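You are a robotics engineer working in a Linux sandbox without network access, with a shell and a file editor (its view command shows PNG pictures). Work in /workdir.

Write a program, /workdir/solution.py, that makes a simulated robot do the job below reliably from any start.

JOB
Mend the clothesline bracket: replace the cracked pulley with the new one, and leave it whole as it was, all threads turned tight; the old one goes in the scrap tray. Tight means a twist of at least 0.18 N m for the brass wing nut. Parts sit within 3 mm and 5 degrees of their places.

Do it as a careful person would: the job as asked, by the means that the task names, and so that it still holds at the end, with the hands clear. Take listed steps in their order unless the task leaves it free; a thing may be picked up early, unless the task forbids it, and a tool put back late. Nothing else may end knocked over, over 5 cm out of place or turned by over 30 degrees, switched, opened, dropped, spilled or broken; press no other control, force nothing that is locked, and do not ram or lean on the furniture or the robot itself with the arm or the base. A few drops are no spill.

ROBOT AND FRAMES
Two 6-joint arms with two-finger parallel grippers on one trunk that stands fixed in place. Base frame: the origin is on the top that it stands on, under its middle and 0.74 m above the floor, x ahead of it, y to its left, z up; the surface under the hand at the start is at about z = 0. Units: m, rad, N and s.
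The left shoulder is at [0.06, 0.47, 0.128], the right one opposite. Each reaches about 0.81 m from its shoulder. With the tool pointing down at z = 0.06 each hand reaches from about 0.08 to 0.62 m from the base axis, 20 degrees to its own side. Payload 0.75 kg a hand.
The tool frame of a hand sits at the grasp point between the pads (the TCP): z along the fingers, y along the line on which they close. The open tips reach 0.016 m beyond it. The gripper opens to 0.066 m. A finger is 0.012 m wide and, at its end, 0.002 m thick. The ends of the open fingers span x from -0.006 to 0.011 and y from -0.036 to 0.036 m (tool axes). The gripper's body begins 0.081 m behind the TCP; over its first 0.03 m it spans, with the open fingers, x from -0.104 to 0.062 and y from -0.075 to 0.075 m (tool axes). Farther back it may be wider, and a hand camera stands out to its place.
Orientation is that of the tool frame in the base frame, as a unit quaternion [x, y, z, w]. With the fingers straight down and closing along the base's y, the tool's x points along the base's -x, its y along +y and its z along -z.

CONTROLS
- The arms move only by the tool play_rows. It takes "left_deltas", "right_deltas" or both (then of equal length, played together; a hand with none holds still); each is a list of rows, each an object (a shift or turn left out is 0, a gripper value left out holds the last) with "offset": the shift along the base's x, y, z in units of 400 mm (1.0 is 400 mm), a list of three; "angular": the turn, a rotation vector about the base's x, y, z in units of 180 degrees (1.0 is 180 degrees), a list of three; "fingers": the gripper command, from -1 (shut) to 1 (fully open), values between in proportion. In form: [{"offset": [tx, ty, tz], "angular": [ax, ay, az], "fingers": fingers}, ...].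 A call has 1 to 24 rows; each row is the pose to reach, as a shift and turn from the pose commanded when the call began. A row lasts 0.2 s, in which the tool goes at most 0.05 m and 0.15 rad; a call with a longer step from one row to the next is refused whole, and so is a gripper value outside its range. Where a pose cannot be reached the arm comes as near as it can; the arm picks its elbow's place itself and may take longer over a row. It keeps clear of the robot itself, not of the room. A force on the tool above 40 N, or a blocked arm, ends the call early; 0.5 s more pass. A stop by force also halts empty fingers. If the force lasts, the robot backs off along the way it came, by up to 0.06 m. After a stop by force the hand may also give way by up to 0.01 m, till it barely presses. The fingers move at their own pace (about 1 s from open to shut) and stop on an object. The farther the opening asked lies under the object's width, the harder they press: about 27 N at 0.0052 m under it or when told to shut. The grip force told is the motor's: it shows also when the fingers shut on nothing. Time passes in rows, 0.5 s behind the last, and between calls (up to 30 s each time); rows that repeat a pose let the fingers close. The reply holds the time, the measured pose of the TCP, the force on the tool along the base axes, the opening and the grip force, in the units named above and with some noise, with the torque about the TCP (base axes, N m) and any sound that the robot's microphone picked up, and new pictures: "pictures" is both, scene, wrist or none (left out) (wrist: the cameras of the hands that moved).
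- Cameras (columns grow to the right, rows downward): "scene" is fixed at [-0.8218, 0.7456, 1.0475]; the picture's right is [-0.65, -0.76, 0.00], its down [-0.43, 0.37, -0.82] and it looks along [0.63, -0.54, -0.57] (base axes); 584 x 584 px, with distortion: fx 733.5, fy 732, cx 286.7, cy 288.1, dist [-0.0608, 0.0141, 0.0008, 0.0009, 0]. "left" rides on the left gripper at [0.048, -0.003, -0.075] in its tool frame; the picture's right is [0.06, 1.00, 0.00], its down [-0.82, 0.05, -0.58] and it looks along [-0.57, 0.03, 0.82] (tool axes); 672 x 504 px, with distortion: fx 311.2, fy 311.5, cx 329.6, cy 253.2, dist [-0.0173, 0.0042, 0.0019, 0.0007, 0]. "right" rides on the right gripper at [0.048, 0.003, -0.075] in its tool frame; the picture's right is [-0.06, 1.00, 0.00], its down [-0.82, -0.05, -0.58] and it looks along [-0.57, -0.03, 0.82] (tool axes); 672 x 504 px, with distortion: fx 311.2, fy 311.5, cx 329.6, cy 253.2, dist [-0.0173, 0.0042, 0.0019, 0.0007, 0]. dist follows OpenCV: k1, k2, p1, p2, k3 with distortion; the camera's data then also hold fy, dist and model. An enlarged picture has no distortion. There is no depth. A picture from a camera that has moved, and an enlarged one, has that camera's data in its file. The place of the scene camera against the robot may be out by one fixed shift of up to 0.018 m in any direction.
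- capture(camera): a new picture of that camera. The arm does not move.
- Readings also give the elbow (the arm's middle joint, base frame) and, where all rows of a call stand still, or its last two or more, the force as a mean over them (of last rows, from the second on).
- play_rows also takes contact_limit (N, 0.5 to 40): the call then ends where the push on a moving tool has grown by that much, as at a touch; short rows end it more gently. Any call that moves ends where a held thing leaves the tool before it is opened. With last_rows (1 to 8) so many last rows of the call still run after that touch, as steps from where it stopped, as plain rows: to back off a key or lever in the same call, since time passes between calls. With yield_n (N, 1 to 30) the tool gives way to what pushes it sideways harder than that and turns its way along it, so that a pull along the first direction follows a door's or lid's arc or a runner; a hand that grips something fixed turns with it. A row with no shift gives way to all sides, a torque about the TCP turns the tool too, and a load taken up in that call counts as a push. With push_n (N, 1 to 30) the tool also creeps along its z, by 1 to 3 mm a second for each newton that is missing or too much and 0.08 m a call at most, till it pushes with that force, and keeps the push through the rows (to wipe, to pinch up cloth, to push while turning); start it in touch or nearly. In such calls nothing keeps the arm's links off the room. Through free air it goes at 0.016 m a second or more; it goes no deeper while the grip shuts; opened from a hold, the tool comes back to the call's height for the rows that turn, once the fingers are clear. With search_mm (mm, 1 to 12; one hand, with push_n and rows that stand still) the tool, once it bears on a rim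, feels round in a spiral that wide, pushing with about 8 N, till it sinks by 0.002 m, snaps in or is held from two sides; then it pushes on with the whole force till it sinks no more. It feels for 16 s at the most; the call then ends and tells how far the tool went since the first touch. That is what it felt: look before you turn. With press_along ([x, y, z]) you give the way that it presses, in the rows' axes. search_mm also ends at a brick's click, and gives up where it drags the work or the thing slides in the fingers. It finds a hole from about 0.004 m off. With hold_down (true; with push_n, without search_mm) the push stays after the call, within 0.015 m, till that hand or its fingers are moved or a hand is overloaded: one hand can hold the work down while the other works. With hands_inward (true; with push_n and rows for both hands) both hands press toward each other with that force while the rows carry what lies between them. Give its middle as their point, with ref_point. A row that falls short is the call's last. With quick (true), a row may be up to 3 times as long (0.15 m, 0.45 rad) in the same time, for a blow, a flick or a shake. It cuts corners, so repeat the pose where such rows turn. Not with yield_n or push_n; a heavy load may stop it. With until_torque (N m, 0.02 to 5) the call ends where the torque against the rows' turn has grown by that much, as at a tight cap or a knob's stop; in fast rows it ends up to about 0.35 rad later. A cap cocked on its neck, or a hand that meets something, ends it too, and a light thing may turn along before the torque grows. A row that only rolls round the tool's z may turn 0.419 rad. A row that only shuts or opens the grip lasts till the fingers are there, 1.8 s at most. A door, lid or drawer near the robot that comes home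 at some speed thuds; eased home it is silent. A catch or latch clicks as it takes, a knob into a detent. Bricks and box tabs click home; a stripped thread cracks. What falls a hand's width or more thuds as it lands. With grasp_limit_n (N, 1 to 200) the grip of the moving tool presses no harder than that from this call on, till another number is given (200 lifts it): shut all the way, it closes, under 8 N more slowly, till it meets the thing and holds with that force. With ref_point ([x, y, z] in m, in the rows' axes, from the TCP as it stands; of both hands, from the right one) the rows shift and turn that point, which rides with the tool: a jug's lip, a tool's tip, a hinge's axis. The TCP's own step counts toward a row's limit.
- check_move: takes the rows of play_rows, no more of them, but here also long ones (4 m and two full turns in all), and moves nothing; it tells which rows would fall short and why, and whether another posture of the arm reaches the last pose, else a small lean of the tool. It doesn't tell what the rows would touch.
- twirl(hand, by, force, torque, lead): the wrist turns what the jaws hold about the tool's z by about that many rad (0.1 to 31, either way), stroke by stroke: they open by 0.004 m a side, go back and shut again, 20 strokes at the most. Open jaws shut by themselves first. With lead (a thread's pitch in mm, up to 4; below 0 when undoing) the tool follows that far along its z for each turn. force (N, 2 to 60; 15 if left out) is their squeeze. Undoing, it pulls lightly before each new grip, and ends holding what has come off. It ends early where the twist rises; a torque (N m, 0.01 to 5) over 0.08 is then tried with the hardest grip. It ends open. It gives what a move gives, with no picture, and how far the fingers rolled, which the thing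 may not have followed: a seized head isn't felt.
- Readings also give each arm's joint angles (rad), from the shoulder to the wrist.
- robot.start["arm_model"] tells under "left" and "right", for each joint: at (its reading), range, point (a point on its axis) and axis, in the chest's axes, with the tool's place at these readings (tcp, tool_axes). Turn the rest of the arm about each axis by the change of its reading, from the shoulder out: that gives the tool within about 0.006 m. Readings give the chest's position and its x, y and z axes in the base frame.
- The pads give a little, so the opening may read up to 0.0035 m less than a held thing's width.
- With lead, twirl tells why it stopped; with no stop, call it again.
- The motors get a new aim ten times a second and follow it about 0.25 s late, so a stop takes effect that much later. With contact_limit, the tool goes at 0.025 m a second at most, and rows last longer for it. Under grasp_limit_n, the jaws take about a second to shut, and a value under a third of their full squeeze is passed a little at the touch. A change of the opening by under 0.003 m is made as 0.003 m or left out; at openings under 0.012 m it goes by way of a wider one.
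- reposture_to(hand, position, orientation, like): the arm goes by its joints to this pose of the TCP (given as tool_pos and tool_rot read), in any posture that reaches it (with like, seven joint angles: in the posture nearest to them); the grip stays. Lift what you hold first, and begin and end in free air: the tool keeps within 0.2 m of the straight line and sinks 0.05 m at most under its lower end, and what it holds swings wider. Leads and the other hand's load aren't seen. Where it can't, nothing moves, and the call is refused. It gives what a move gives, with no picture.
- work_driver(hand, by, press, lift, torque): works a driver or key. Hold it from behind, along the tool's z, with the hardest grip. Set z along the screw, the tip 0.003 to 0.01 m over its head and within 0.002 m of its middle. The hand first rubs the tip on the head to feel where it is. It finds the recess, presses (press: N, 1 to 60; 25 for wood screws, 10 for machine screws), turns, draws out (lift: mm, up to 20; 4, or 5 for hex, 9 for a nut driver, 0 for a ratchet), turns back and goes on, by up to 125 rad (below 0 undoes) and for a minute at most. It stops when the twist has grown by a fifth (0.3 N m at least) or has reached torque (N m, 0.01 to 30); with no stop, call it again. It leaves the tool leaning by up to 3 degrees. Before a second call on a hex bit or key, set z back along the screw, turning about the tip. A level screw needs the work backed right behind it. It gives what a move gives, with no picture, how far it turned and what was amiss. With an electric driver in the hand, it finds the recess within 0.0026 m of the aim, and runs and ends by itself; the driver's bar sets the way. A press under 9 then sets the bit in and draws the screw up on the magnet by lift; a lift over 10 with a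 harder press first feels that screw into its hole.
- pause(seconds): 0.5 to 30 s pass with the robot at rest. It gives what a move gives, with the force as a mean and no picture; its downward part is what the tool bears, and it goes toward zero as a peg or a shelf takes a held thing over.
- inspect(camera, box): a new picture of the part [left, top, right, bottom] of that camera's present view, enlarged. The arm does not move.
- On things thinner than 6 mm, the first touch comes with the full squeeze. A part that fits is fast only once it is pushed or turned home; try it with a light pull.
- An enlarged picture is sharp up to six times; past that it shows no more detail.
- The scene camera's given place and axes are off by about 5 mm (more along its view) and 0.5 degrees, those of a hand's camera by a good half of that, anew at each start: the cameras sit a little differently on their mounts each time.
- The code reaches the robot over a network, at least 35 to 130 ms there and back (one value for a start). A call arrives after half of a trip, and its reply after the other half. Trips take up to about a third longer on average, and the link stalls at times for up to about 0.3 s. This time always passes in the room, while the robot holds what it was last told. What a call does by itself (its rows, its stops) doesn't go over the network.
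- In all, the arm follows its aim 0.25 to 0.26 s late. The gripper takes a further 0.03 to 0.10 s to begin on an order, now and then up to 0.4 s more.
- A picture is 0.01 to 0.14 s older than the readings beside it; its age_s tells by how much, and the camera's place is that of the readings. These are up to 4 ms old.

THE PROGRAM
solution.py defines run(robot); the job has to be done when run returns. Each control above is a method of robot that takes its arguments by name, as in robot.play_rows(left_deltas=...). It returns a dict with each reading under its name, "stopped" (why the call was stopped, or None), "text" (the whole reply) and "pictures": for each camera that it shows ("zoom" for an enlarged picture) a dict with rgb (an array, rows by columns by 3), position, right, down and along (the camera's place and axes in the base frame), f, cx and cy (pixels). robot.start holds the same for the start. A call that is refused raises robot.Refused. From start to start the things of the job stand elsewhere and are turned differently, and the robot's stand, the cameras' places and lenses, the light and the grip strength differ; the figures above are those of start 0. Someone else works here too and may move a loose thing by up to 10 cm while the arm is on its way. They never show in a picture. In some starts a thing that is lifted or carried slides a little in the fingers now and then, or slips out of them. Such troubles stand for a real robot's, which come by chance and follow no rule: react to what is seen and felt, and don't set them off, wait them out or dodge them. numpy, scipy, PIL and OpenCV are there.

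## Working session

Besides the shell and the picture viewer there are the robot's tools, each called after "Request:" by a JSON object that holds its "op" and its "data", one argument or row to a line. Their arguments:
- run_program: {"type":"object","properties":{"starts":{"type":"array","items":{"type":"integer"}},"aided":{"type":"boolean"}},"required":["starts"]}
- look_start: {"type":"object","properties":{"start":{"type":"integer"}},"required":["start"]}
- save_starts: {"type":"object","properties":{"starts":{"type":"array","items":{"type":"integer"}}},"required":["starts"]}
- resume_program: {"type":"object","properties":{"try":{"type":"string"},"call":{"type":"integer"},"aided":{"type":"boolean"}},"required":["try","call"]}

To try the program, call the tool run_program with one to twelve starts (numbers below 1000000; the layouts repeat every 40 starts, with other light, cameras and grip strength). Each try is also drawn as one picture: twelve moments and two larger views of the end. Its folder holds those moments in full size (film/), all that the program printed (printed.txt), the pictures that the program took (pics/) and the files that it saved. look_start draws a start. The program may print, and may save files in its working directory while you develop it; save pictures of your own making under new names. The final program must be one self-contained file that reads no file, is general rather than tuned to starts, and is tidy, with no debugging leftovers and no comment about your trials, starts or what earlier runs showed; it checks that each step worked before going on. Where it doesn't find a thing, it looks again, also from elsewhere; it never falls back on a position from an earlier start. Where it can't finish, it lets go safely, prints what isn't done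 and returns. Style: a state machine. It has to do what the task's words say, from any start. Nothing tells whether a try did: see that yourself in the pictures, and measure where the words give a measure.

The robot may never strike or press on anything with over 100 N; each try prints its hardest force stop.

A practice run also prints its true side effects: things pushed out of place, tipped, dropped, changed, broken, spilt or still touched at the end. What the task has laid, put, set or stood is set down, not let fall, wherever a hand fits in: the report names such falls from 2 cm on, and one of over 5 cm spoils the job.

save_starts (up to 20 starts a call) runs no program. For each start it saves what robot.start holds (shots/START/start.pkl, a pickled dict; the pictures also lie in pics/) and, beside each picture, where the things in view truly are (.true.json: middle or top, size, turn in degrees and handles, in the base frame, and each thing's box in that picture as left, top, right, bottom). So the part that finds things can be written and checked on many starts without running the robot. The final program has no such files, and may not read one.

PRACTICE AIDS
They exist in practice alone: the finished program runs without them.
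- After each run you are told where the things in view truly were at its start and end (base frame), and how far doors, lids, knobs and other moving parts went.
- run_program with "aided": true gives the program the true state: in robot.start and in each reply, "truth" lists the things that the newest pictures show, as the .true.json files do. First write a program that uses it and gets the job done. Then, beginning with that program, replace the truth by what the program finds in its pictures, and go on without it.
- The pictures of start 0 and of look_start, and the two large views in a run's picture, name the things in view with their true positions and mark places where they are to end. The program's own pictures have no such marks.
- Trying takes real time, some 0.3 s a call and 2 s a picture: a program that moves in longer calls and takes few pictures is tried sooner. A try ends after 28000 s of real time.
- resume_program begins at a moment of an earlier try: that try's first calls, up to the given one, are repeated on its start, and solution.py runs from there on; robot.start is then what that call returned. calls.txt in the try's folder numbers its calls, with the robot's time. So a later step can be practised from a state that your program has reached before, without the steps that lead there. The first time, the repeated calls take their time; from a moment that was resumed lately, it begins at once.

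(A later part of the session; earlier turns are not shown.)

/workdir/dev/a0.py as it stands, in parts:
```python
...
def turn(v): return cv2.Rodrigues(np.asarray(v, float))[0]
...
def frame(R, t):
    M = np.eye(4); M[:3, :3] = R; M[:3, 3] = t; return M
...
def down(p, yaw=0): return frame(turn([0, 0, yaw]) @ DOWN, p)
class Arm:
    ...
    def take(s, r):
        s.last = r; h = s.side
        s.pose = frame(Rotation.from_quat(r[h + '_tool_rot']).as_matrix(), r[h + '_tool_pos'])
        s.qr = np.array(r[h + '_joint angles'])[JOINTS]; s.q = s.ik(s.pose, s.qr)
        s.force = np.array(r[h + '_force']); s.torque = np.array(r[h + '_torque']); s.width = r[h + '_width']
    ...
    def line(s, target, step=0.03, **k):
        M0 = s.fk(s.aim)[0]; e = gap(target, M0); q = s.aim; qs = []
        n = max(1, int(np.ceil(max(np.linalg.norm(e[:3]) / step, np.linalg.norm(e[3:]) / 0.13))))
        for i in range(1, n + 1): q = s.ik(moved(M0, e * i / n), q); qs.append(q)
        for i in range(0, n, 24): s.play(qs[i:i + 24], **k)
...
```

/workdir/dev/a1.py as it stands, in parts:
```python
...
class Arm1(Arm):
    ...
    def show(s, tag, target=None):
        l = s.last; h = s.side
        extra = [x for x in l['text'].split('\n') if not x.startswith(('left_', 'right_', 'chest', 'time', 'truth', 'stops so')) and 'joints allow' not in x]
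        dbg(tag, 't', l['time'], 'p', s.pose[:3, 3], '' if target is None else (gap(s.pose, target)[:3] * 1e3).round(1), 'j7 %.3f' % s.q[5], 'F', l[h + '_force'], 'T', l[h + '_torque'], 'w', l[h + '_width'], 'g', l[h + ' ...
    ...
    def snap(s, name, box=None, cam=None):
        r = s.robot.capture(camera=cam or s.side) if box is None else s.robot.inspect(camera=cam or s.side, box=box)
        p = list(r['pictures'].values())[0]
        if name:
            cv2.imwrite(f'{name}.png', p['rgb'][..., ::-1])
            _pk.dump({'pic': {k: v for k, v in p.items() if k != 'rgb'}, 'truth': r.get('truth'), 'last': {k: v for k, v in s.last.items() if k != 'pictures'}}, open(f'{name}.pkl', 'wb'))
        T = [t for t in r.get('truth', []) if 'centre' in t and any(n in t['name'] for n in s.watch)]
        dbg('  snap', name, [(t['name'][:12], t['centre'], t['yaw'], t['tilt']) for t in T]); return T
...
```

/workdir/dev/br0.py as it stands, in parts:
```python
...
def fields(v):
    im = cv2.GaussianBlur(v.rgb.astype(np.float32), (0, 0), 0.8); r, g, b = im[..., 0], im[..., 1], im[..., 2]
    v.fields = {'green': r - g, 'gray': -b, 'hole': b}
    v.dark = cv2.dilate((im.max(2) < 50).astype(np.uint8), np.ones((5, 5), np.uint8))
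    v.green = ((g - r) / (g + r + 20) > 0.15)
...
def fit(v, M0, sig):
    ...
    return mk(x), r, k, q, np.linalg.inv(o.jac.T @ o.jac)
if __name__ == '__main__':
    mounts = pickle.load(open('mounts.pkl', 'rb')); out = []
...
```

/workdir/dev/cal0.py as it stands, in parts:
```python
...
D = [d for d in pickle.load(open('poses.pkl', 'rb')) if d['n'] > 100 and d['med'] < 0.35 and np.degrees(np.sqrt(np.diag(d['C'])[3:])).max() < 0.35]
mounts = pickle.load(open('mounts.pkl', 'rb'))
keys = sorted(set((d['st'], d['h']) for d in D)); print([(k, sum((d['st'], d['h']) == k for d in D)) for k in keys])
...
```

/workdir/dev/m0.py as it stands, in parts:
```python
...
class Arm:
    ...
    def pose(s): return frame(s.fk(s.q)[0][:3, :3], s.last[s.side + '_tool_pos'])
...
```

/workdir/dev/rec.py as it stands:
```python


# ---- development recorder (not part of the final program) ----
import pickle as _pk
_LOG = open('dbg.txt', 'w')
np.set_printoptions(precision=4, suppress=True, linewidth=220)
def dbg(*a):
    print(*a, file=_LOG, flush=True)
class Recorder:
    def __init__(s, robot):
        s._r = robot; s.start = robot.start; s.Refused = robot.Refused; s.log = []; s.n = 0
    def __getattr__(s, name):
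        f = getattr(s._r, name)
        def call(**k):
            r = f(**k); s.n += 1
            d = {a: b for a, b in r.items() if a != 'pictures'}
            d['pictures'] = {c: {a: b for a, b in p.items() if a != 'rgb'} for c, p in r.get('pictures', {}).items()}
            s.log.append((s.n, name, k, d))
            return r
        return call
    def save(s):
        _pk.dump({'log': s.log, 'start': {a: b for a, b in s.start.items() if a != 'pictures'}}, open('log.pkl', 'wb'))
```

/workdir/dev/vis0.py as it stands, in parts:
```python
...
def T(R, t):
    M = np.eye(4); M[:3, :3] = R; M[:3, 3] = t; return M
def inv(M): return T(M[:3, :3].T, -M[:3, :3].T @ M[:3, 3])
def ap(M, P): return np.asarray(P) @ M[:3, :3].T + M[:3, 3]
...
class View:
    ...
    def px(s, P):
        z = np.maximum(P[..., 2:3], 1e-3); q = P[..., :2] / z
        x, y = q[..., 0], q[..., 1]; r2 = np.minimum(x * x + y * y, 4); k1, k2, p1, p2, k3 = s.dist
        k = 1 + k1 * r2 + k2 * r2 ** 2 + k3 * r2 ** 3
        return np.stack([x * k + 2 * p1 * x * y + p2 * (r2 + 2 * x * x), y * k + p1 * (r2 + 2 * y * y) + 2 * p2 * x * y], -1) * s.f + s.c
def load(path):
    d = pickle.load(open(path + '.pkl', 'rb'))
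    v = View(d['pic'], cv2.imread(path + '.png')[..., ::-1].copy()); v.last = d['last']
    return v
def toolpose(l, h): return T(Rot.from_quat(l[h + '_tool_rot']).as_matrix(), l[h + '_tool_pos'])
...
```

View /workdir/pics/v.png

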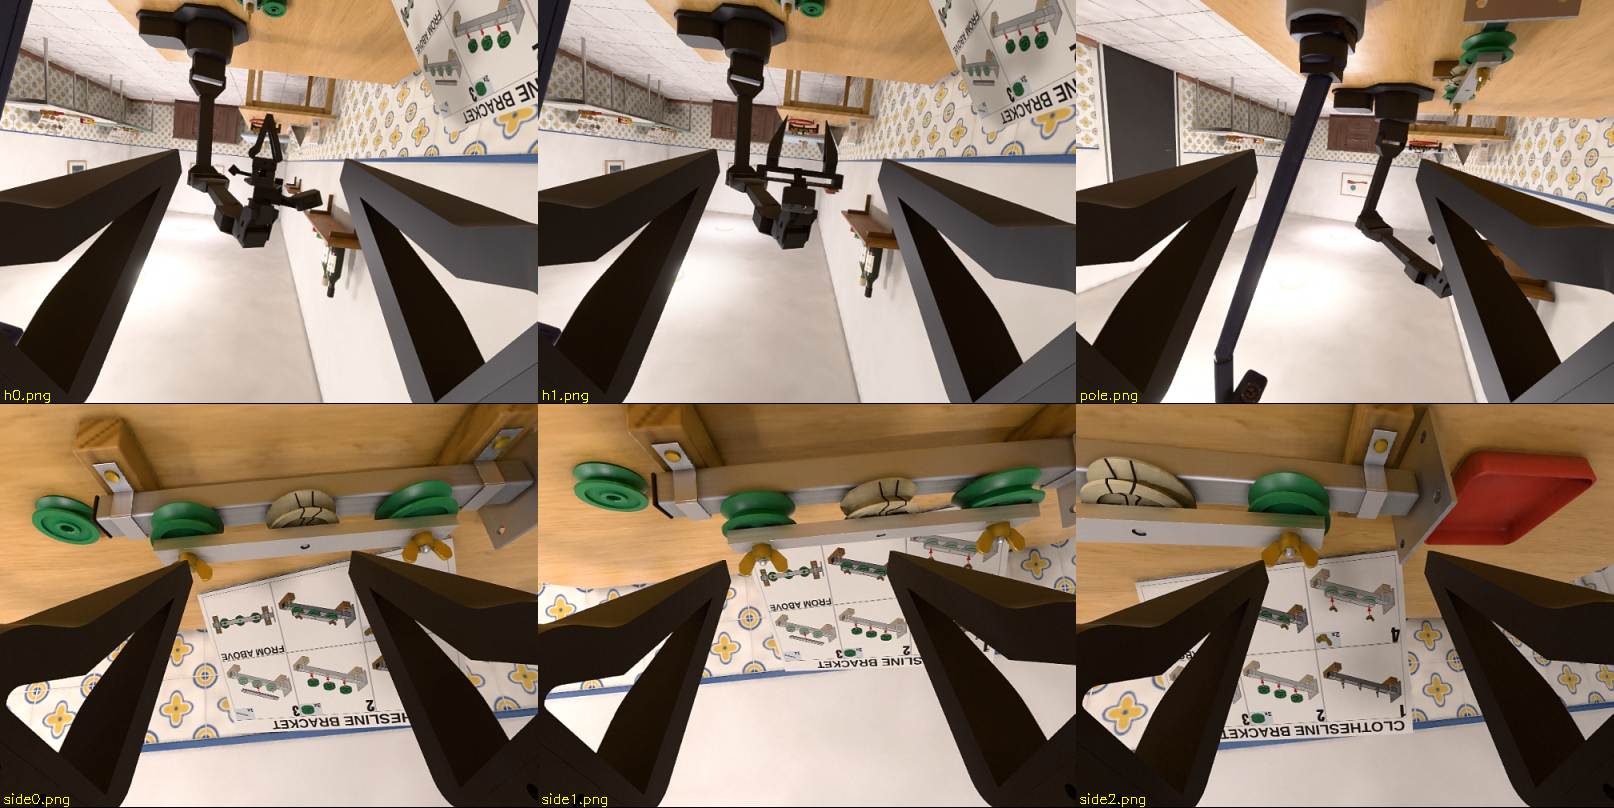

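```bash
cd /workdir/dev; cat > r1.py <<'E'
from vis0 import *
def rect(v, O, ex, ey, xr, yr, s=2.0, step=20):
    X, Y = np.meshgrid(np.arange(xr[0], xr[1], 1 / s), np.arange(yr[1], yr[0], -1 / s))
    P = np.array(O) + X[..., None] * 1e-3 * np.array(ex) + Y[..., None] * 1e-3 * np.array(ey)
    p = v.px(ap(inv(v.pose), P)).astype(np.float32); im = cv2.remap(v.rgb[..., ::-1], p[..., 0], p[..., 1], cv2.INTER_CUBIC)
    im = (255 * (im / 255.) ** 0.6).astype(np.uint8); o = im.copy()
    for x in range(-600, 600, step):
        u = int((x - xr[0]) * s); cv2.line(o, (u, 0), (u, 2000), (255, 80, 0), 1); w = int((yr[1] - x) * s); cv2.line(o, (0, w), (2000, w), (255, 80, 0), 1)
    im = cv2.addWeighted(im, .7, o, .3, 0)
    for x in range(-600, 600, 2 * step):
        cv2.putText(im, str(x), (int((x - xr[0]) * s), 12), 0, .4, (0, 0, 255)); cv2.putText(im, str(x), (0, int((yr[1] - x) * s)), 0, .4, (0, 0, 255))
    return im
if __name__ == '__main__':
    mounts = pickle.load(open('mounts.pkl', 'rb')); ims = []
    for n in ('h0', 'h1'):
        v = load('../runs/018_start0/' + n); R = toolpose(v.last, 'right')
        ims.append(rect(v, R[:3, 3], [-1, 0, 0], [0, 0, 1], (-140, 140), (-60, 240)))
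    v = load('../runs/018_start0/pole'); ims.append(rect(v, [0, 0, 0], [-1, 0, 0], [0, 0, 1], (-140, 240), (-20, 280)))
    cv2.imwrite('../pics/v.png', np.hstack(ims))
E
python r1.py
```

```text
(no output)
```

View /workdir/pics/v.png

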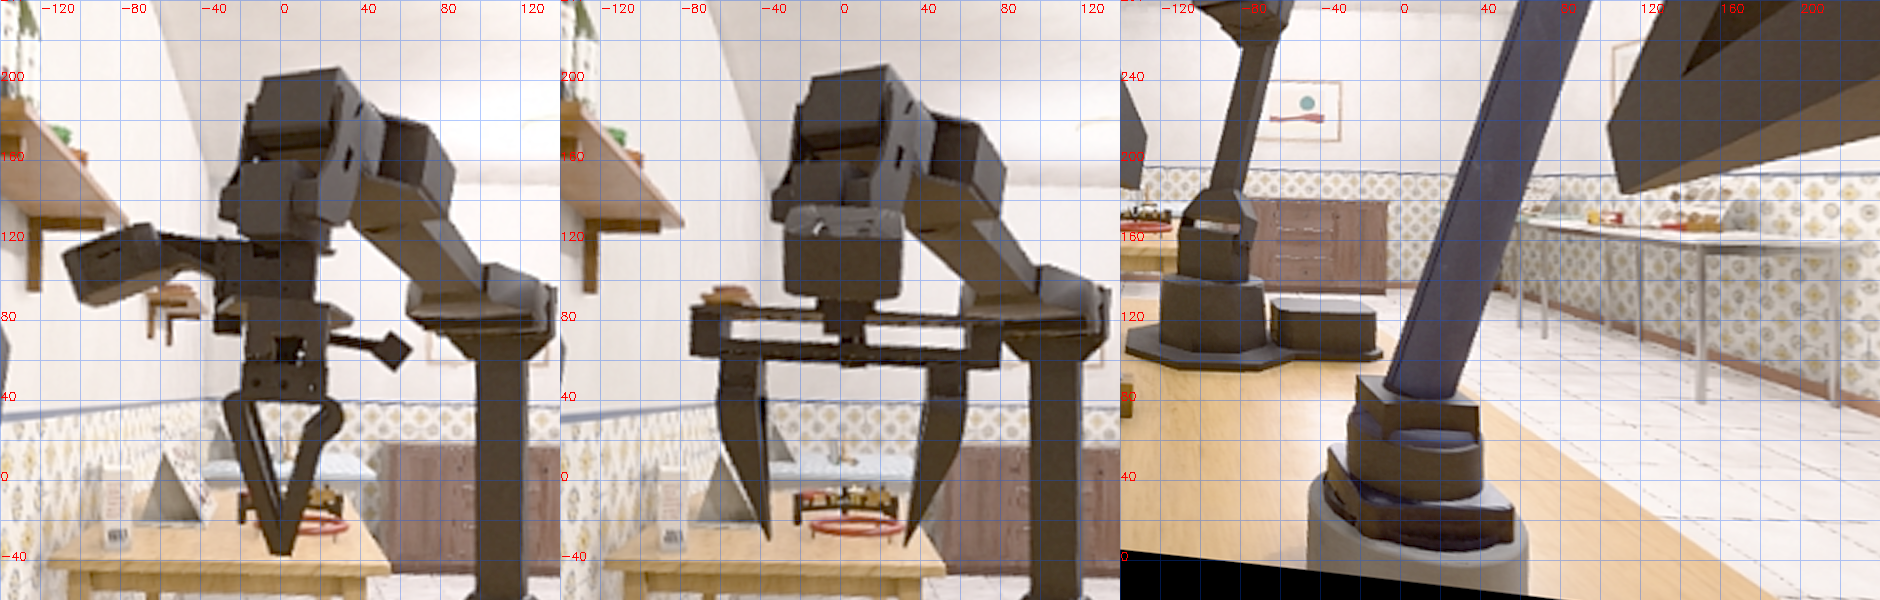

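```bash
cd /workdir/dev; cat > r2.py <<'E'
from br0 import *
from r1 import rect
mounts = pickle.load(open('mounts.pkl', 'rb')); B = T(np.eye(3), [0.195, -0.105, 0])
def posed(f, h='right'):
    v = load(f); fields(v); M0 = inv(toolpose(v.last, h) @ mounts[0, h]) @ B
    M, r, k, q, C = fit(v, M0, np.array([.01, .01, .01, .06, .06, .06])); v.pose = inv(M); print(f, len(r), np.median(abs(r)), v.pose[:3, 3]); return v
a = posed('../runs/018_start0/side1'); b = posed('../runs/018_start0/side2'); c = posed('../runs/018_start0/side0')
P = pickle.load(open('poses.pkl', 'rb')); P = [p for p in P if p['st'] == 0 and p['n'] > 150]
P.sort(key=lambda p: abs(inv(p['M'])[0, 3]) + abs(inv(p['M'])[1, 3]) * .3 - inv(p['M'])[2, 3])
d = posed(P[0]['f'][:-4], P[0]['h'])
ims = [rect(c, [-0.013, 0, 0], [0, 1, 0], [0, 0, 1], (-200, 200), (-10, 120), 4, 10), rect(d, [0, 0, 0.056], [0, 1, 0], [-1, 0, 0], (-200, 200), (-60, 60), 4, 10), rect(b, [-0.04, 0, 0], [0, 1, 0], [0, 0, 1], (-200, 200), (-10, 100), 4, 10)]
cv2.imwrite('../pics/v.png', np.vstack(ims))
E
python r2.py
```

```text
../runs/018_start0/side1 72 0.5163225191256766 [-0.185  -0.0654  0.151 ]
../runs/018_start0/side2 117 0.19577785272661957 [-0.1458  0.0932  0.1875]
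../runs/018_start0/side0 151 0.22096453110140704 [-0.1664 -0.0366  0.1932]
../runs/004_start0/b_right_12 190 0.28253997770162365 [-0.0536  0.0057  0.3085]
```

View /workdir/pics/v.png

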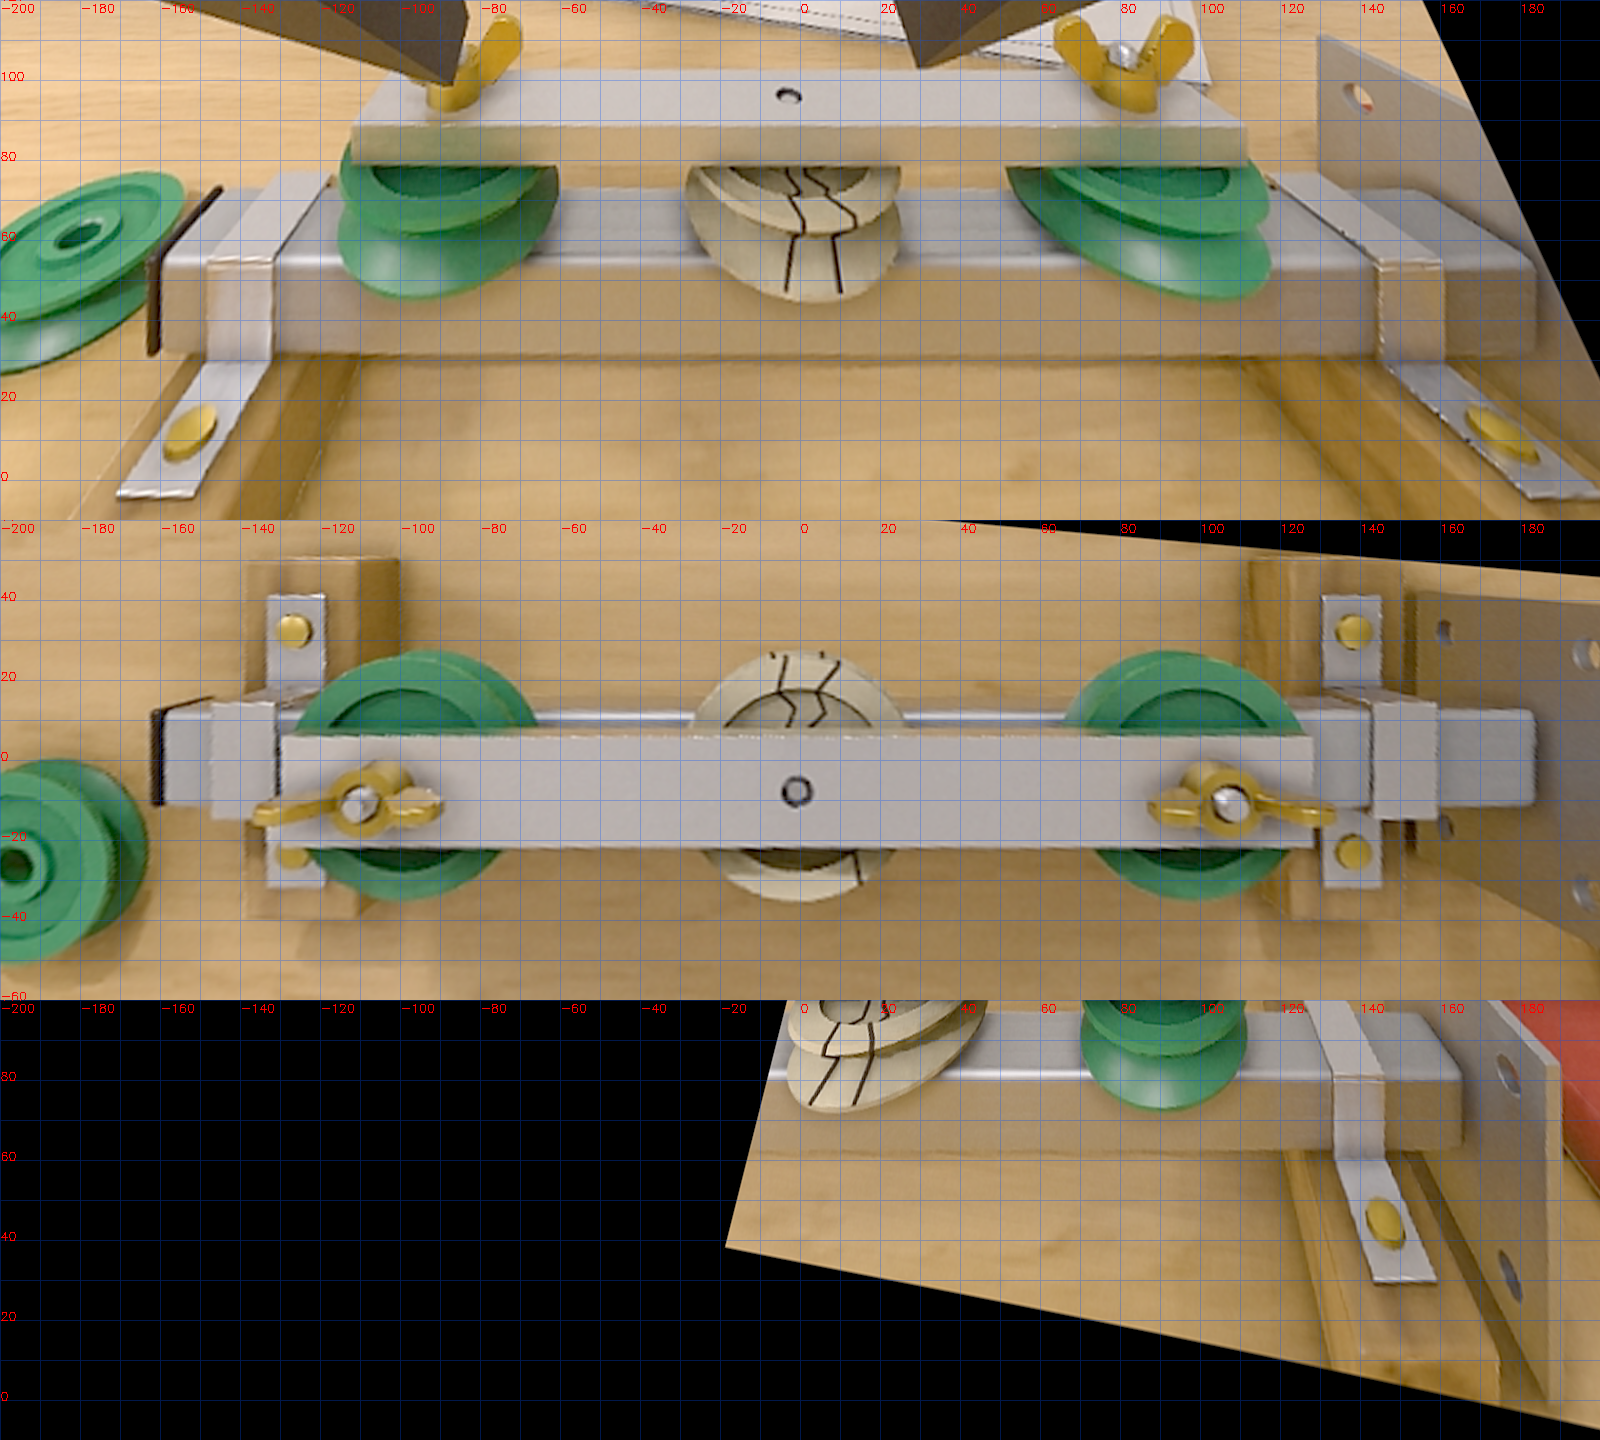

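```bash
cd /workdir/dev; cat > e15.py <<'E'
def run(robot):
    robot = Recorder(robot); A = {1: Arm1(robot, 'left'), -1: Arm1(robot, 'right')}; Y = np.pi / 2
    for s, a in A.items(): a.watch = (); a.line(down([0.25, s * 0.40, 0.30]), step=.045)
    for s, a in A.items():
        a.take(robot.pause(seconds=.5)); a.snap(f'{a.side}_p')
        for i, (x, y, yaw, lean) in enumerate(((0.34, .2, 0, 0), (0.27, .17, 0, 0), (0.19, .17, 0, 0), (0.11, .17, 0, 0), (0.06, .2, -s * Y, 0), (0.06, .2, -s * 2 * Y * .98, 0), (0.03, .2, -s * 2 * Y * .98, -.3))):
            a.line(down([x, s * y, 0.30], yaw) @ frame(turn([0, lean, 0]), [0, 0, 0]), step=.045); a.show('s'); a.snap(f'{a.side}_{i}')
        a.line(down([0.15, s * 0.25, 0.30], -s * Y), step=.045); a.line(down([0.25, s * 0.40, 0.30]), step=.045)
    T = [t for t in robot.start['truth'] if 'nut' in t['name'] and 'centre' in t]
    if T and abs(T[0]['centre'][0] - 0.295) < .002:
        a = A[-1]; c = np.array(min(T, key=lambda t: t['centre'][1])['centre'])
        a.line(down(c + [-.08, 0, .1])); a.line(down(c + [-.06, 0, .03]) @ frame(turn([0, -.8, 0]), [0, 0, 0])); a.snap('nside'); a.snap('nsidez', [250, 40, 430, 260])
    robot.save()
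E
cat a0.py rec.py a1.py e15.py > ../solution.py
```

```text
(no output)
```

Request:
{"op": "run_program", "data": {
  "starts": [0,3,13,15,22,23,25,27,30,33],
  "aided": true
}}

```text
start 0: the program ran to its end; ended at 46 s after 38 calls; force stops 0; side effects: none; picture: runs/019_start0/film.png
truly, at the start (base frame, m): pulley middle [0.195, -0.015, 0.068], turned -90.0 degrees; pulley middle [0.234, -0.332, 0.009], turned -114.0 degrees; pulley middle [0.195, -0.195, 0.068], turned -90.0 degrees; keeper bar middle [0.195, -0.105, 0.083], turned -90.0 degrees; brass wing nut middle [0.195, -0.015, 0.099], turned -90.0 degrees; brass wing nut middle [0.195, -0.195, 0.099], turned -90.0 degrees; cracked pulley middle [0.195, -0.105, 0.068], turned -90.0 degrees; scrap tray top [0.23, 0.195, 0.004], turned -86.0 degrees; leaflet middle [0.492, -0.034, 0.133], turned -73.0 degrees; scrap tray middle [0.23, 0.195, 0.014], turned -86.0 degrees
truly, at the end (base frame, m): pulley middle [0.195, -0.015, 0.068], turned -90.0 degrees; pulley middle [0.234, -0.332, 0.009], turned -114.0 degrees; pulley middle [0.195, -0.195, 0.068], turned -90.0 degrees; keeper bar middle [0.195, -0.105, 0.083], turned -90.0 degrees; brass wing nut middle [0.195, -0.015, 0.099], turned -90.0 degrees; brass wing nut middle [0.195, -0.195, 0.099], turned -90.0 degrees; cracked pulley middle [0.195, -0.105, 0.068], turned -90.0 degrees; scrap tray top [0.23, 0.195, 0.004], turned -86.0 degrees; scrap tray middle [0.23, 0.195, 0.014], turned -86.0 degrees

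start 3: the program ran to its end; ended at 45 s after 38 calls; force stops 0; side effects: none; picture: runs/019_start3/film.png
truly, at the start (base frame, m): pulley middle [0.155, -0.035, 0.068], turned 90.0 degrees; pulley middle [0.235, 0.372, 0.009], turned 14.0 degrees; pulley middle [0.155, 0.145, 0.068], turned 90.0 degrees; keeper bar middle [0.155, 0.055, 0.083], turned 90.0 degrees; brass wing nut middle [0.155, -0.035, 0.099], turned 90.0 degrees; brass wing nut middle [0.155, 0.145, 0.099], turned 90.0 degrees; cracked pulley middle [0.155, 0.055, 0.068], turned 90.0 degrees; scrap tray top [0.12, -0.245, 0.004], turned 94.0 degrees; scrap tray middle [0.12, -0.245, 0.014], turned 94.0 degrees
truly, at the end (base frame, m): pulley middle [0.155, -0.035, 0.068], turned 90.0 degrees; pulley middle [0.235, 0.372, 0.009], turned 14.0 degrees; pulley middle [0.155, 0.145, 0.068], turned 90.0 degrees; keeper bar middle [0.155, 0.055, 0.083], turned 90.0 degrees; brass wing nut middle [0.155, -0.035, 0.099], turned 90.0 degrees; brass wing nut middle [0.155, 0.145, 0.099], turned 90.0 degrees; cracked pulley middle [0.155, 0.055, 0.068], turned 90.0 degrees; scrap tray top [0.12, -0.245, 0.004], turned 94.0 degrees; scrap tray middle [0.12, -0.245, 0.014], turned 94.0 degrees

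start 13: the program ran to its end; ended at 43 s after 38 calls; force stops 0; side effects: none; picture: runs/019_start13/film.png
truly, at the start (base frame, m): pulley middle [0.155, 0.015, 0.068], turned 90.0 degrees; pulley middle [0.01, 0.338, 0.009], turned 63.0 degrees; pulley middle [0.155, 0.195, 0.068], turned 90.0 degrees; keeper bar middle [0.155, 0.105, 0.083], turned 90.0 degrees; brass wing nut middle [0.155, 0.015, 0.099], turned 90.0 degrees; brass wing nut middle [0.155, 0.195, 0.099], turned 90.0 degrees; cracked pulley middle [0.155, 0.105, 0.068], turned 90.0 degrees; scrap tray top [0.173, 0.037, 0.004], turned -14.0 degrees; scrap tray middle [0.173, 0.037, 0.014], turned -14.0 degrees
truly, at the end (base frame, m): pulley middle [0.155, 0.015, 0.068], turned 90.0 degrees; pulley middle [0.01, 0.338, 0.009], turned 63.0 degrees; pulley middle [0.155, 0.195, 0.068], turned 90.0 degrees; keeper bar middle [0.155, 0.105, 0.083], turned 90.0 degrees; brass wing nut middle [0.155, 0.015, 0.099], turned 90.0 degrees; brass wing nut middle [0.155, 0.195, 0.099], turned 90.0 degrees; cracked pulley middle [0.155, 0.105, 0.068], turned 90.0 degrees; scrap tray top [0.173, 0.037, 0.004], turned -14.0 degrees

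start 15: the program ran to its end; ended at 44 s after 38 calls; force stops 0; side effects: none; picture: runs/019_start15/film.png
truly, at the start (base frame, m): pulley middle [0.205, 0.015, 0.068], turned 90.0 degrees; pulley middle [0.16, 0.034, 0.009], turned -82.0 degrees; pulley middle [0.205, 0.195, 0.068], turned 90.0 degrees; keeper bar middle [0.205, 0.105, 0.083], turned 90.0 degrees; brass wing nut middle [0.205, 0.015, 0.099], turned 90.0 degrees; brass wing nut middle [0.205, 0.195, 0.099], turned 90.0 degrees; cracked pulley middle [0.205, 0.105, 0.068], turned 90.0 degrees; scrap tray middle [0.17, -0.195, 0.014], turned 94.0 degrees
truly, at the end (base frame, m): pulley middle [0.205, 0.015, 0.068], turned 90.0 degrees; pulley middle [0.16, 0.034, 0.009], turned -82.0 degrees; pulley middle [0.205, 0.195, 0.068], turned 90.0 degrees; keeper bar middle [0.205, 0.105, 0.083], turned 90.0 degrees; brass wing nut middle [0.205, 0.015, 0.099], turned 90.0 degrees; brass wing nut middle [0.205, 0.195, 0.099], turned 90.0 degrees; cracked pulley middle [0.205, 0.105, 0.068], turned 90.0 degrees; scrap tray top [0.17, -0.195, 0.004], turned 94.0 degrees; scrap tray middle [0.17, -0.195, 0.014], turned 94.0 degrees

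start 22: the program ran to its end; ended at 44 s after 38 calls; force stops 0; side effects: none; picture: runs/019_start22/film.png
truly, at the start (base frame, m): pulley middle [0.155, -0.035, 0.068], turned 90.0 degrees; pulley middle [0.236, 0.277, 0.009], turned 1.0 degrees; pulley middle [0.155, 0.145, 0.068], turned 90.0 degrees; keeper bar middle [0.155, 0.055, 0.083], turned 90.0 degrees; brass wing nut middle [0.155, -0.035, 0.099], turned 90.0 degrees; brass wing nut middle [0.155, 0.145, 0.099], turned 90.0 degrees; cracked pulley middle [0.155, 0.055, 0.068], turned 90.0 degrees; scrap tray middle [0.134, 0.027, 0.014], turned 16.0 degrees
truly, at the end (base frame, m): pulley middle [0.155, -0.035, 0.068], turned 90.0 degrees; pulley middle [0.236, 0.277, 0.009], turned 1.0 degrees; pulley middle [0.155, 0.145, 0.068], turned 90.0 degrees; keeper bar middle [0.155, 0.055, 0.083], turned 90.0 degrees; brass wing nut middle [0.155, -0.035, 0.099], turned 90.0 degrees; brass wing nut middle [0.155, 0.145, 0.099], turned 90.0 degrees; cracked pulley middle [0.155, 0.055, 0.068], turned 90.0 degrees

start 23: the program ran to its end; ended at 46 s after 38 calls; force stops 0; side effects: none; picture: runs/019_start23/film.png
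truly, at the start (base frame, m): pulley middle [0.195, 0.085, 0.068], turned -90.0 degrees; pulley middle [0.045, -0.121, 0.009], turned 91.0 degrees; pulley middle [0.195, -0.095, 0.068], turned -90.0 degrees; keeper bar middle [0.195, -0.005, 0.083], turned -90.0 degrees; brass wing nut middle [0.195, 0.085, 0.099], turned -90.0 degrees; brass wing nut middle [0.195, -0.095, 0.099], turned -90.0 degrees; cracked pulley middle [0.195, -0.005, 0.068], turned -90.0 degrees; scrap tray top [0.17, -0.019, 0.004], turned 34.0 degrees; leaflet middle [0.435, 0.138, 0.133], turned -88.0 degrees; scrap tray middle [0.17, -0.019, 0.014], turned 34.0 degrees
truly, at the end (base frame, m): pulley middle [0.195, 0.085, 0.068], turned -90.0 degrees; pulley middle [0.045, -0.121, 0.009], turned 91.0 degrees; pulley middle [0.195, -0.095, 0.068], turned -90.0 degrees; keeper bar middle [0.195, -0.005, 0.083], turned -90.0 degrees; brass wing nut middle [0.195, 0.085, 0.099], turned -90.0 degrees; brass wing nut middle [0.195, -0.095, 0.099], turned -90.0 degrees; cracked pulley middle [0.195, -0.005, 0.068], turned -90.0 degrees; scrap tray top [0.17, -0.019, 0.004], turned 34.0 degrees; leaflet middle [0.435, 0.138, 0.133], turned -88.0 degrees

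start 25: the program ran to its end; ended at 46 s after 38 calls; force stops 0; side effects: none; picture: runs/019_start25/film.png
truly, at the start (base frame, m): pulley middle [0.145, -0.065, 0.068], turned -90.0 degrees; pulley middle [-0.08, -0.122, 0.009], turned 19.0 degrees; pulley middle [0.145, -0.245, 0.068], turned -90.0 degrees; keeper bar middle [0.145, -0.155, 0.083], turned -90.0 degrees; brass wing nut middle [0.145, -0.065, 0.099], turned -90.0 degrees; brass wing nut middle [0.145, -0.245, 0.099], turned -90.0 degrees; cracked pulley middle [0.145, -0.155, 0.068], turned -90.0 degrees; scrap tray top [0.18, 0.145, 0.004], turned -86.0 degrees; leaflet middle [0.454, -0.245, 0.133], turned -103.0 degrees
truly, at the end (base frame, m): pulley middle [0.145, -0.065, 0.068], turned -90.0 degrees; pulley middle [-0.08, -0.122, 0.009], turned 19.0 degrees; pulley middle [0.145, -0.245, 0.068], turned -90.0 degrees; keeper bar middle [0.145, -0.155, 0.083], turned -90.0 degrees; brass wing nut middle [0.145, -0.065, 0.099], turned -90.0 degrees; brass wing nut middle [0.145, -0.245, 0.099], turned -90.0 degrees; cracked pulley middle [0.145, -0.155, 0.068], turned -90.0 degrees; scrap tray top [0.18, 0.145, 0.004], turned -86.0 degrees; leaflet middle [0.454, -0.245, 0.133], turned -103.0 degrees; scrap tray middle [0.18, 0.145, 0.014], turned -86.0 degrees

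start 27: the program ran to its end; ended at 47 s after 38 calls; force stops 0; side effects: none; picture: runs/019_start27/film.png
truly, at the start (base frame, m): pulley middle [0.195, -0.015, 0.068], turned -90.0 degrees; pulley middle [0.147, -0.093, 0.009], turned -64.0 degrees; pulley middle [0.195, -0.195, 0.068], turned -90.0 degrees; keeper bar middle [0.195, -0.105, 0.083], turned -90.0 degrees; brass wing nut middle [0.195, -0.015, 0.099], turned -90.0 degrees; brass wing nut middle [0.195, -0.195, 0.099], turned -90.0 degrees; cracked pulley middle [0.195, -0.105, 0.068], turned -90.0 degrees; scrap tray top [0.23, 0.195, 0.004], turned -86.0 degrees; leaflet middle [0.428, 0.033, 0.133], turned -94.0 degrees; scrap tray middle [0.23, 0.195, 0.014], turned -86.0 degrees
truly, at the end (base frame, m): pulley middle [0.195, -0.015, 0.068], turned -90.0 degrees; pulley middle [0.147, -0.093, 0.009], turned -64.0 degrees; pulley middle [0.195, -0.195, 0.068], turned -90.0 degrees; keeper bar middle [0.195, -0.105, 0.083], turned -90.0 degrees; brass wing nut middle [0.195, -0.015, 0.099], turned -90.0 degrees; brass wing nut middle [0.195, -0.195, 0.099], turned -90.0 degrees; cracked pulley middle [0.195, -0.105, 0.068], turned -90.0 degrees; scrap tray top [0.23, 0.195, 0.004], turned -86.0 degrees; scrap tray middle [0.23, 0.195, 0.014], turned -86.0 degrees

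start 30: the program ran to its end; ended at 50 s after 42 calls; force stops 0; side effects: none; picture: runs/019_start30/film.png
truly, at the start (base frame, m): pulley middle [0.295, 0.085, 0.068], turned -90.0 degrees; pulley middle [0.265, -0.268, 0.009], turned 25.0 degrees; pulley middle [0.295, -0.095, 0.068], turned -90.0 degrees; keeper bar middle [0.295, -0.005, 0.083], turned -90.0 degrees; brass wing nut middle [0.295, 0.085, 0.099], turned -90.0 degrees; brass wing nut middle [0.295, -0.095, 0.099], turned -90.0 degrees; cracked pulley middle [0.295, -0.005, 0.068], turned -90.0 degrees; scrap tray middle [0.324, 0.043, 0.014], turned 128.0 degrees; leaflet middle [0.544, -0.02, 0.133], turned -94.0 degrees
truly, at the end (base frame, m): pulley middle [0.295, 0.085, 0.068], turned -90.0 degrees; pulley middle [0.265, -0.268, 0.009], turned 25.0 degrees; pulley middle [0.295, -0.095, 0.068], turned -90.0 degrees; keeper bar middle [0.295, -0.005, 0.083], turned -90.0 degrees; brass wing nut middle [0.295, 0.085, 0.099], turned -90.0 degrees; brass wing nut middle [0.295, -0.095, 0.099], turned -90.0 degrees; cracked pulley middle [0.295, -0.005, 0.068], turned -90.0 degrees; scrap tray top [0.324, 0.043, 0.004], turned 128.0 degrees; scrap tray middle [0.324, 0.043, 0.014], turned 128.0 degrees; leaflet middle [0.544, -0.02, 0.133], turned -94.0 degrees

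start 33: the program ran to its end; ended at 49 s after 42 calls; force stops 0; side effects: none; picture: runs/019_start33/film.png
truly, at the start (base frame, m): pulley middle [0.295, -0.015, 0.068], turned -90.0 degrees; pulley middle [0.214, -0.373, 0.009], turned 157.0 degrees; pulley middle [0.295, -0.195, 0.068], turned -90.0 degrees; keeper bar middle [0.295, -0.105, 0.083], turned -90.0 degrees; brass wing nut middle [0.295, -0.015, 0.099], turned -90.0 degrees; brass wing nut middle [0.295, -0.195, 0.099], turned -90.0 degrees; cracked pulley middle [0.295, -0.105, 0.068], turned -90.0 degrees; scrap tray top [0.33, 0.195, 0.004], turned -86.0 degrees; scrap tray middle [0.33, 0.195, 0.014], turned -86.0 degrees; leaflet middle [0.628, -0.004, 0.133], turned -81.0 degrees
truly, at the end (base frame, m): pulley middle [0.295, -0.015, 0.068], turned -90.0 degrees; pulley middle [0.214, -0.373, 0.009], turned 157.0 degrees; pulley middle [0.295, -0.195, 0.068], turned -90.0 degrees; keeper bar middle [0.295, -0.105, 0.083], turned -90.0 degrees; brass wing nut middle [0.295, -0.015, 0.099], turned -90.0 degrees; brass wing nut middle [0.295, -0.195, 0.099], turned -90.0 degrees; cracked pulley middle [0.295, -0.105, 0.068], turned -90.0 degrees; scrap tray top [0.33, 0.195, 0.004], turned -86.0 degrees; scrap tray middle [0.33, 0.195, 0.014], turned -86.0 degrees; leaflet middle [0.628, -0.004, 0.133], turned -81.0 degrees
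```

```bash
cd /workdir; ls; ls dev runs; cat dev/a0.py
```

```text
dev
pics
runs
shots
solution.py
start0
dev:
a0.py
a1.py
am0.py
br0.py
cal0.py
e1.py
e10.py
e11.py
e12.py
e13.py
e14.py
e15.py
e2.py
e3.py
e4.py
e5.py
e6.py
e7.py
e8.py
e9.py
fing.py
fr0.py
kin0.py
last.sh
m0.py
m1.py
mont.py
mounts.pkl
poses.pkl
r1.py
r2.py
rec.py
vis0.py
xlib.py

runs:
003_start0
004_start0
004_start3
004_start30
004_start6
005_start0
006_start0
007_start0
008_start0
009_start0
010_start0
011_start0
012_start0
013_start0
014_start0
015_start0
016_start0
017_start0
018_start0
019_start0
019_start13
019_start15
019_start22
019_start23
019_start25
019_start27
019_start3
019_start30
019_start33
import cv2
import numpy as np
from scipy.spatial.transform import Rotation
DOWN = np.diag([-1.0, 1.0, -1.0])
JOINTS = [0, 1, 3, 4, 5, 6]
def turn(v): return cv2.Rodrigues(np.asarray(v, float))[0]
def turn_vector(R): return Rotation.from_matrix(R).as_rotvec()
def frame(R, t):
    M = np.eye(4); M[:3, :3] = R; M[:3, 3] = t; return M
def inverse(M): return frame(M[:3, :3].T, -M[:3, :3].T @ M[:3, 3])
def apply(M, P): return np.asarray(P) @ M[:3, :3].T + M[:3, 3]
def gap(A, B): return np.r_[A[:3, 3] - B[:3, 3], turn_vector(A[:3, :3] @ B[:3, :3].T)]
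def moved(M, e): return frame(turn(e[3:]) @ M[:3, :3], M[:3, 3] + e[:3])
def down(p, yaw=0): return frame(turn([0, 0, yaw]) @ DOWN, p)
class Arm:
    def __init__(s, robot, side):
        s.robot, s.side = robot, side
        m = robot.start['arm_model'][side]; chest = np.array(robot.start['chest position'])
        s.at = np.array(m['at'])[JOINTS]; s.points = np.array(m['point'])[JOINTS] + chest
        s.axes = np.array(m['axis'])[JOINTS]; s.axes /= np.linalg.norm(s.axes, axis=1)[:, None]
        s.home = frame(Rotation.from_matrix(np.array(m['tool_axes']).T).as_matrix(), np.array(m['tcp']) + chest)
        s.take(robot.start); s.aim = s.q.copy()
    def fk(s, q):
        M = np.eye(4); P = []; A = []
        for p, a, d in zip(s.points, s.axes, q - s.at):
            P.append(apply(M, p)); A.append(M[:3, :3] @ a); R = turn(a * d); M = M @ frame(R, p - R @ p)
        M = M @ s.home; P = np.array(P); A = np.array(A)
        return M, np.vstack([np.cross(A, M[:3, 3] - P).T, A.T])
    def ik(s, M, q):
        q = q.copy()
        for _ in range(30):
            N, J = s.fk(q); e = gap(M, N)
            if abs(e).max() < 1e-6: break
            q = q + np.clip(np.linalg.solve(J.T @ J + 1e-7 * np.eye(6), J.T @ e), -.4, .4)
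        return q
    def take(s, r):
        s.last = r; h = s.side
        s.pose = frame(Rotation.from_quat(r[h + '_tool_rot']).as_matrix(), r[h + '_tool_pos'])
        s.qr = np.array(r[h + '_joint angles'])[JOINTS]; s.q = s.ik(s.pose, s.qr)
        s.force = np.array(r[h + '_force']); s.torque = np.array(r[h + '_torque']); s.width = r[h + '_width']
    def play(s, qs, width=None, **k):
        base = s.fk(s.aim)[0]; rows = []; last = np.zeros(3)
        for q in qs:
            d = gap(s.fk(q)[0], base); rows.append({'offset': (d[:3] / .4).tolist(), 'angular': (d[3:] / np.pi).tolist()})
            if width is not None: rows[-1]['fingers'] = width / 0.033 - 1
        s.take(s.robot.play_rows(**{s.side + '_deltas': rows}, **k))
        s.aim = s.q.copy() if 'commanded pose is now' in s.last['text'] else np.array(qs[-1])
    def line(s, target, step=0.03, **k):
        M0 = s.fk(s.aim)[0]; e = gap(target, M0); q = s.aim; qs = []
        n = max(1, int(np.ceil(max(np.linalg.norm(e[:3]) / step, np.linalg.norm(e[3:]) / 0.13))))
        for i in range(1, n + 1): q = s.ik(moved(M0, e * i / n), q); qs.append(q)
        for i in range(0, n, 24): s.play(qs[i:i + 24], **k)
    def shake(s, q, amp, n=12):
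        s.play([q + amp * (1 - k / n) * (-1) ** k for k in range(n + 1)])
AMP = np.array([1, 1.5, -1.3, 1, 1, 1]) * 0.014
```

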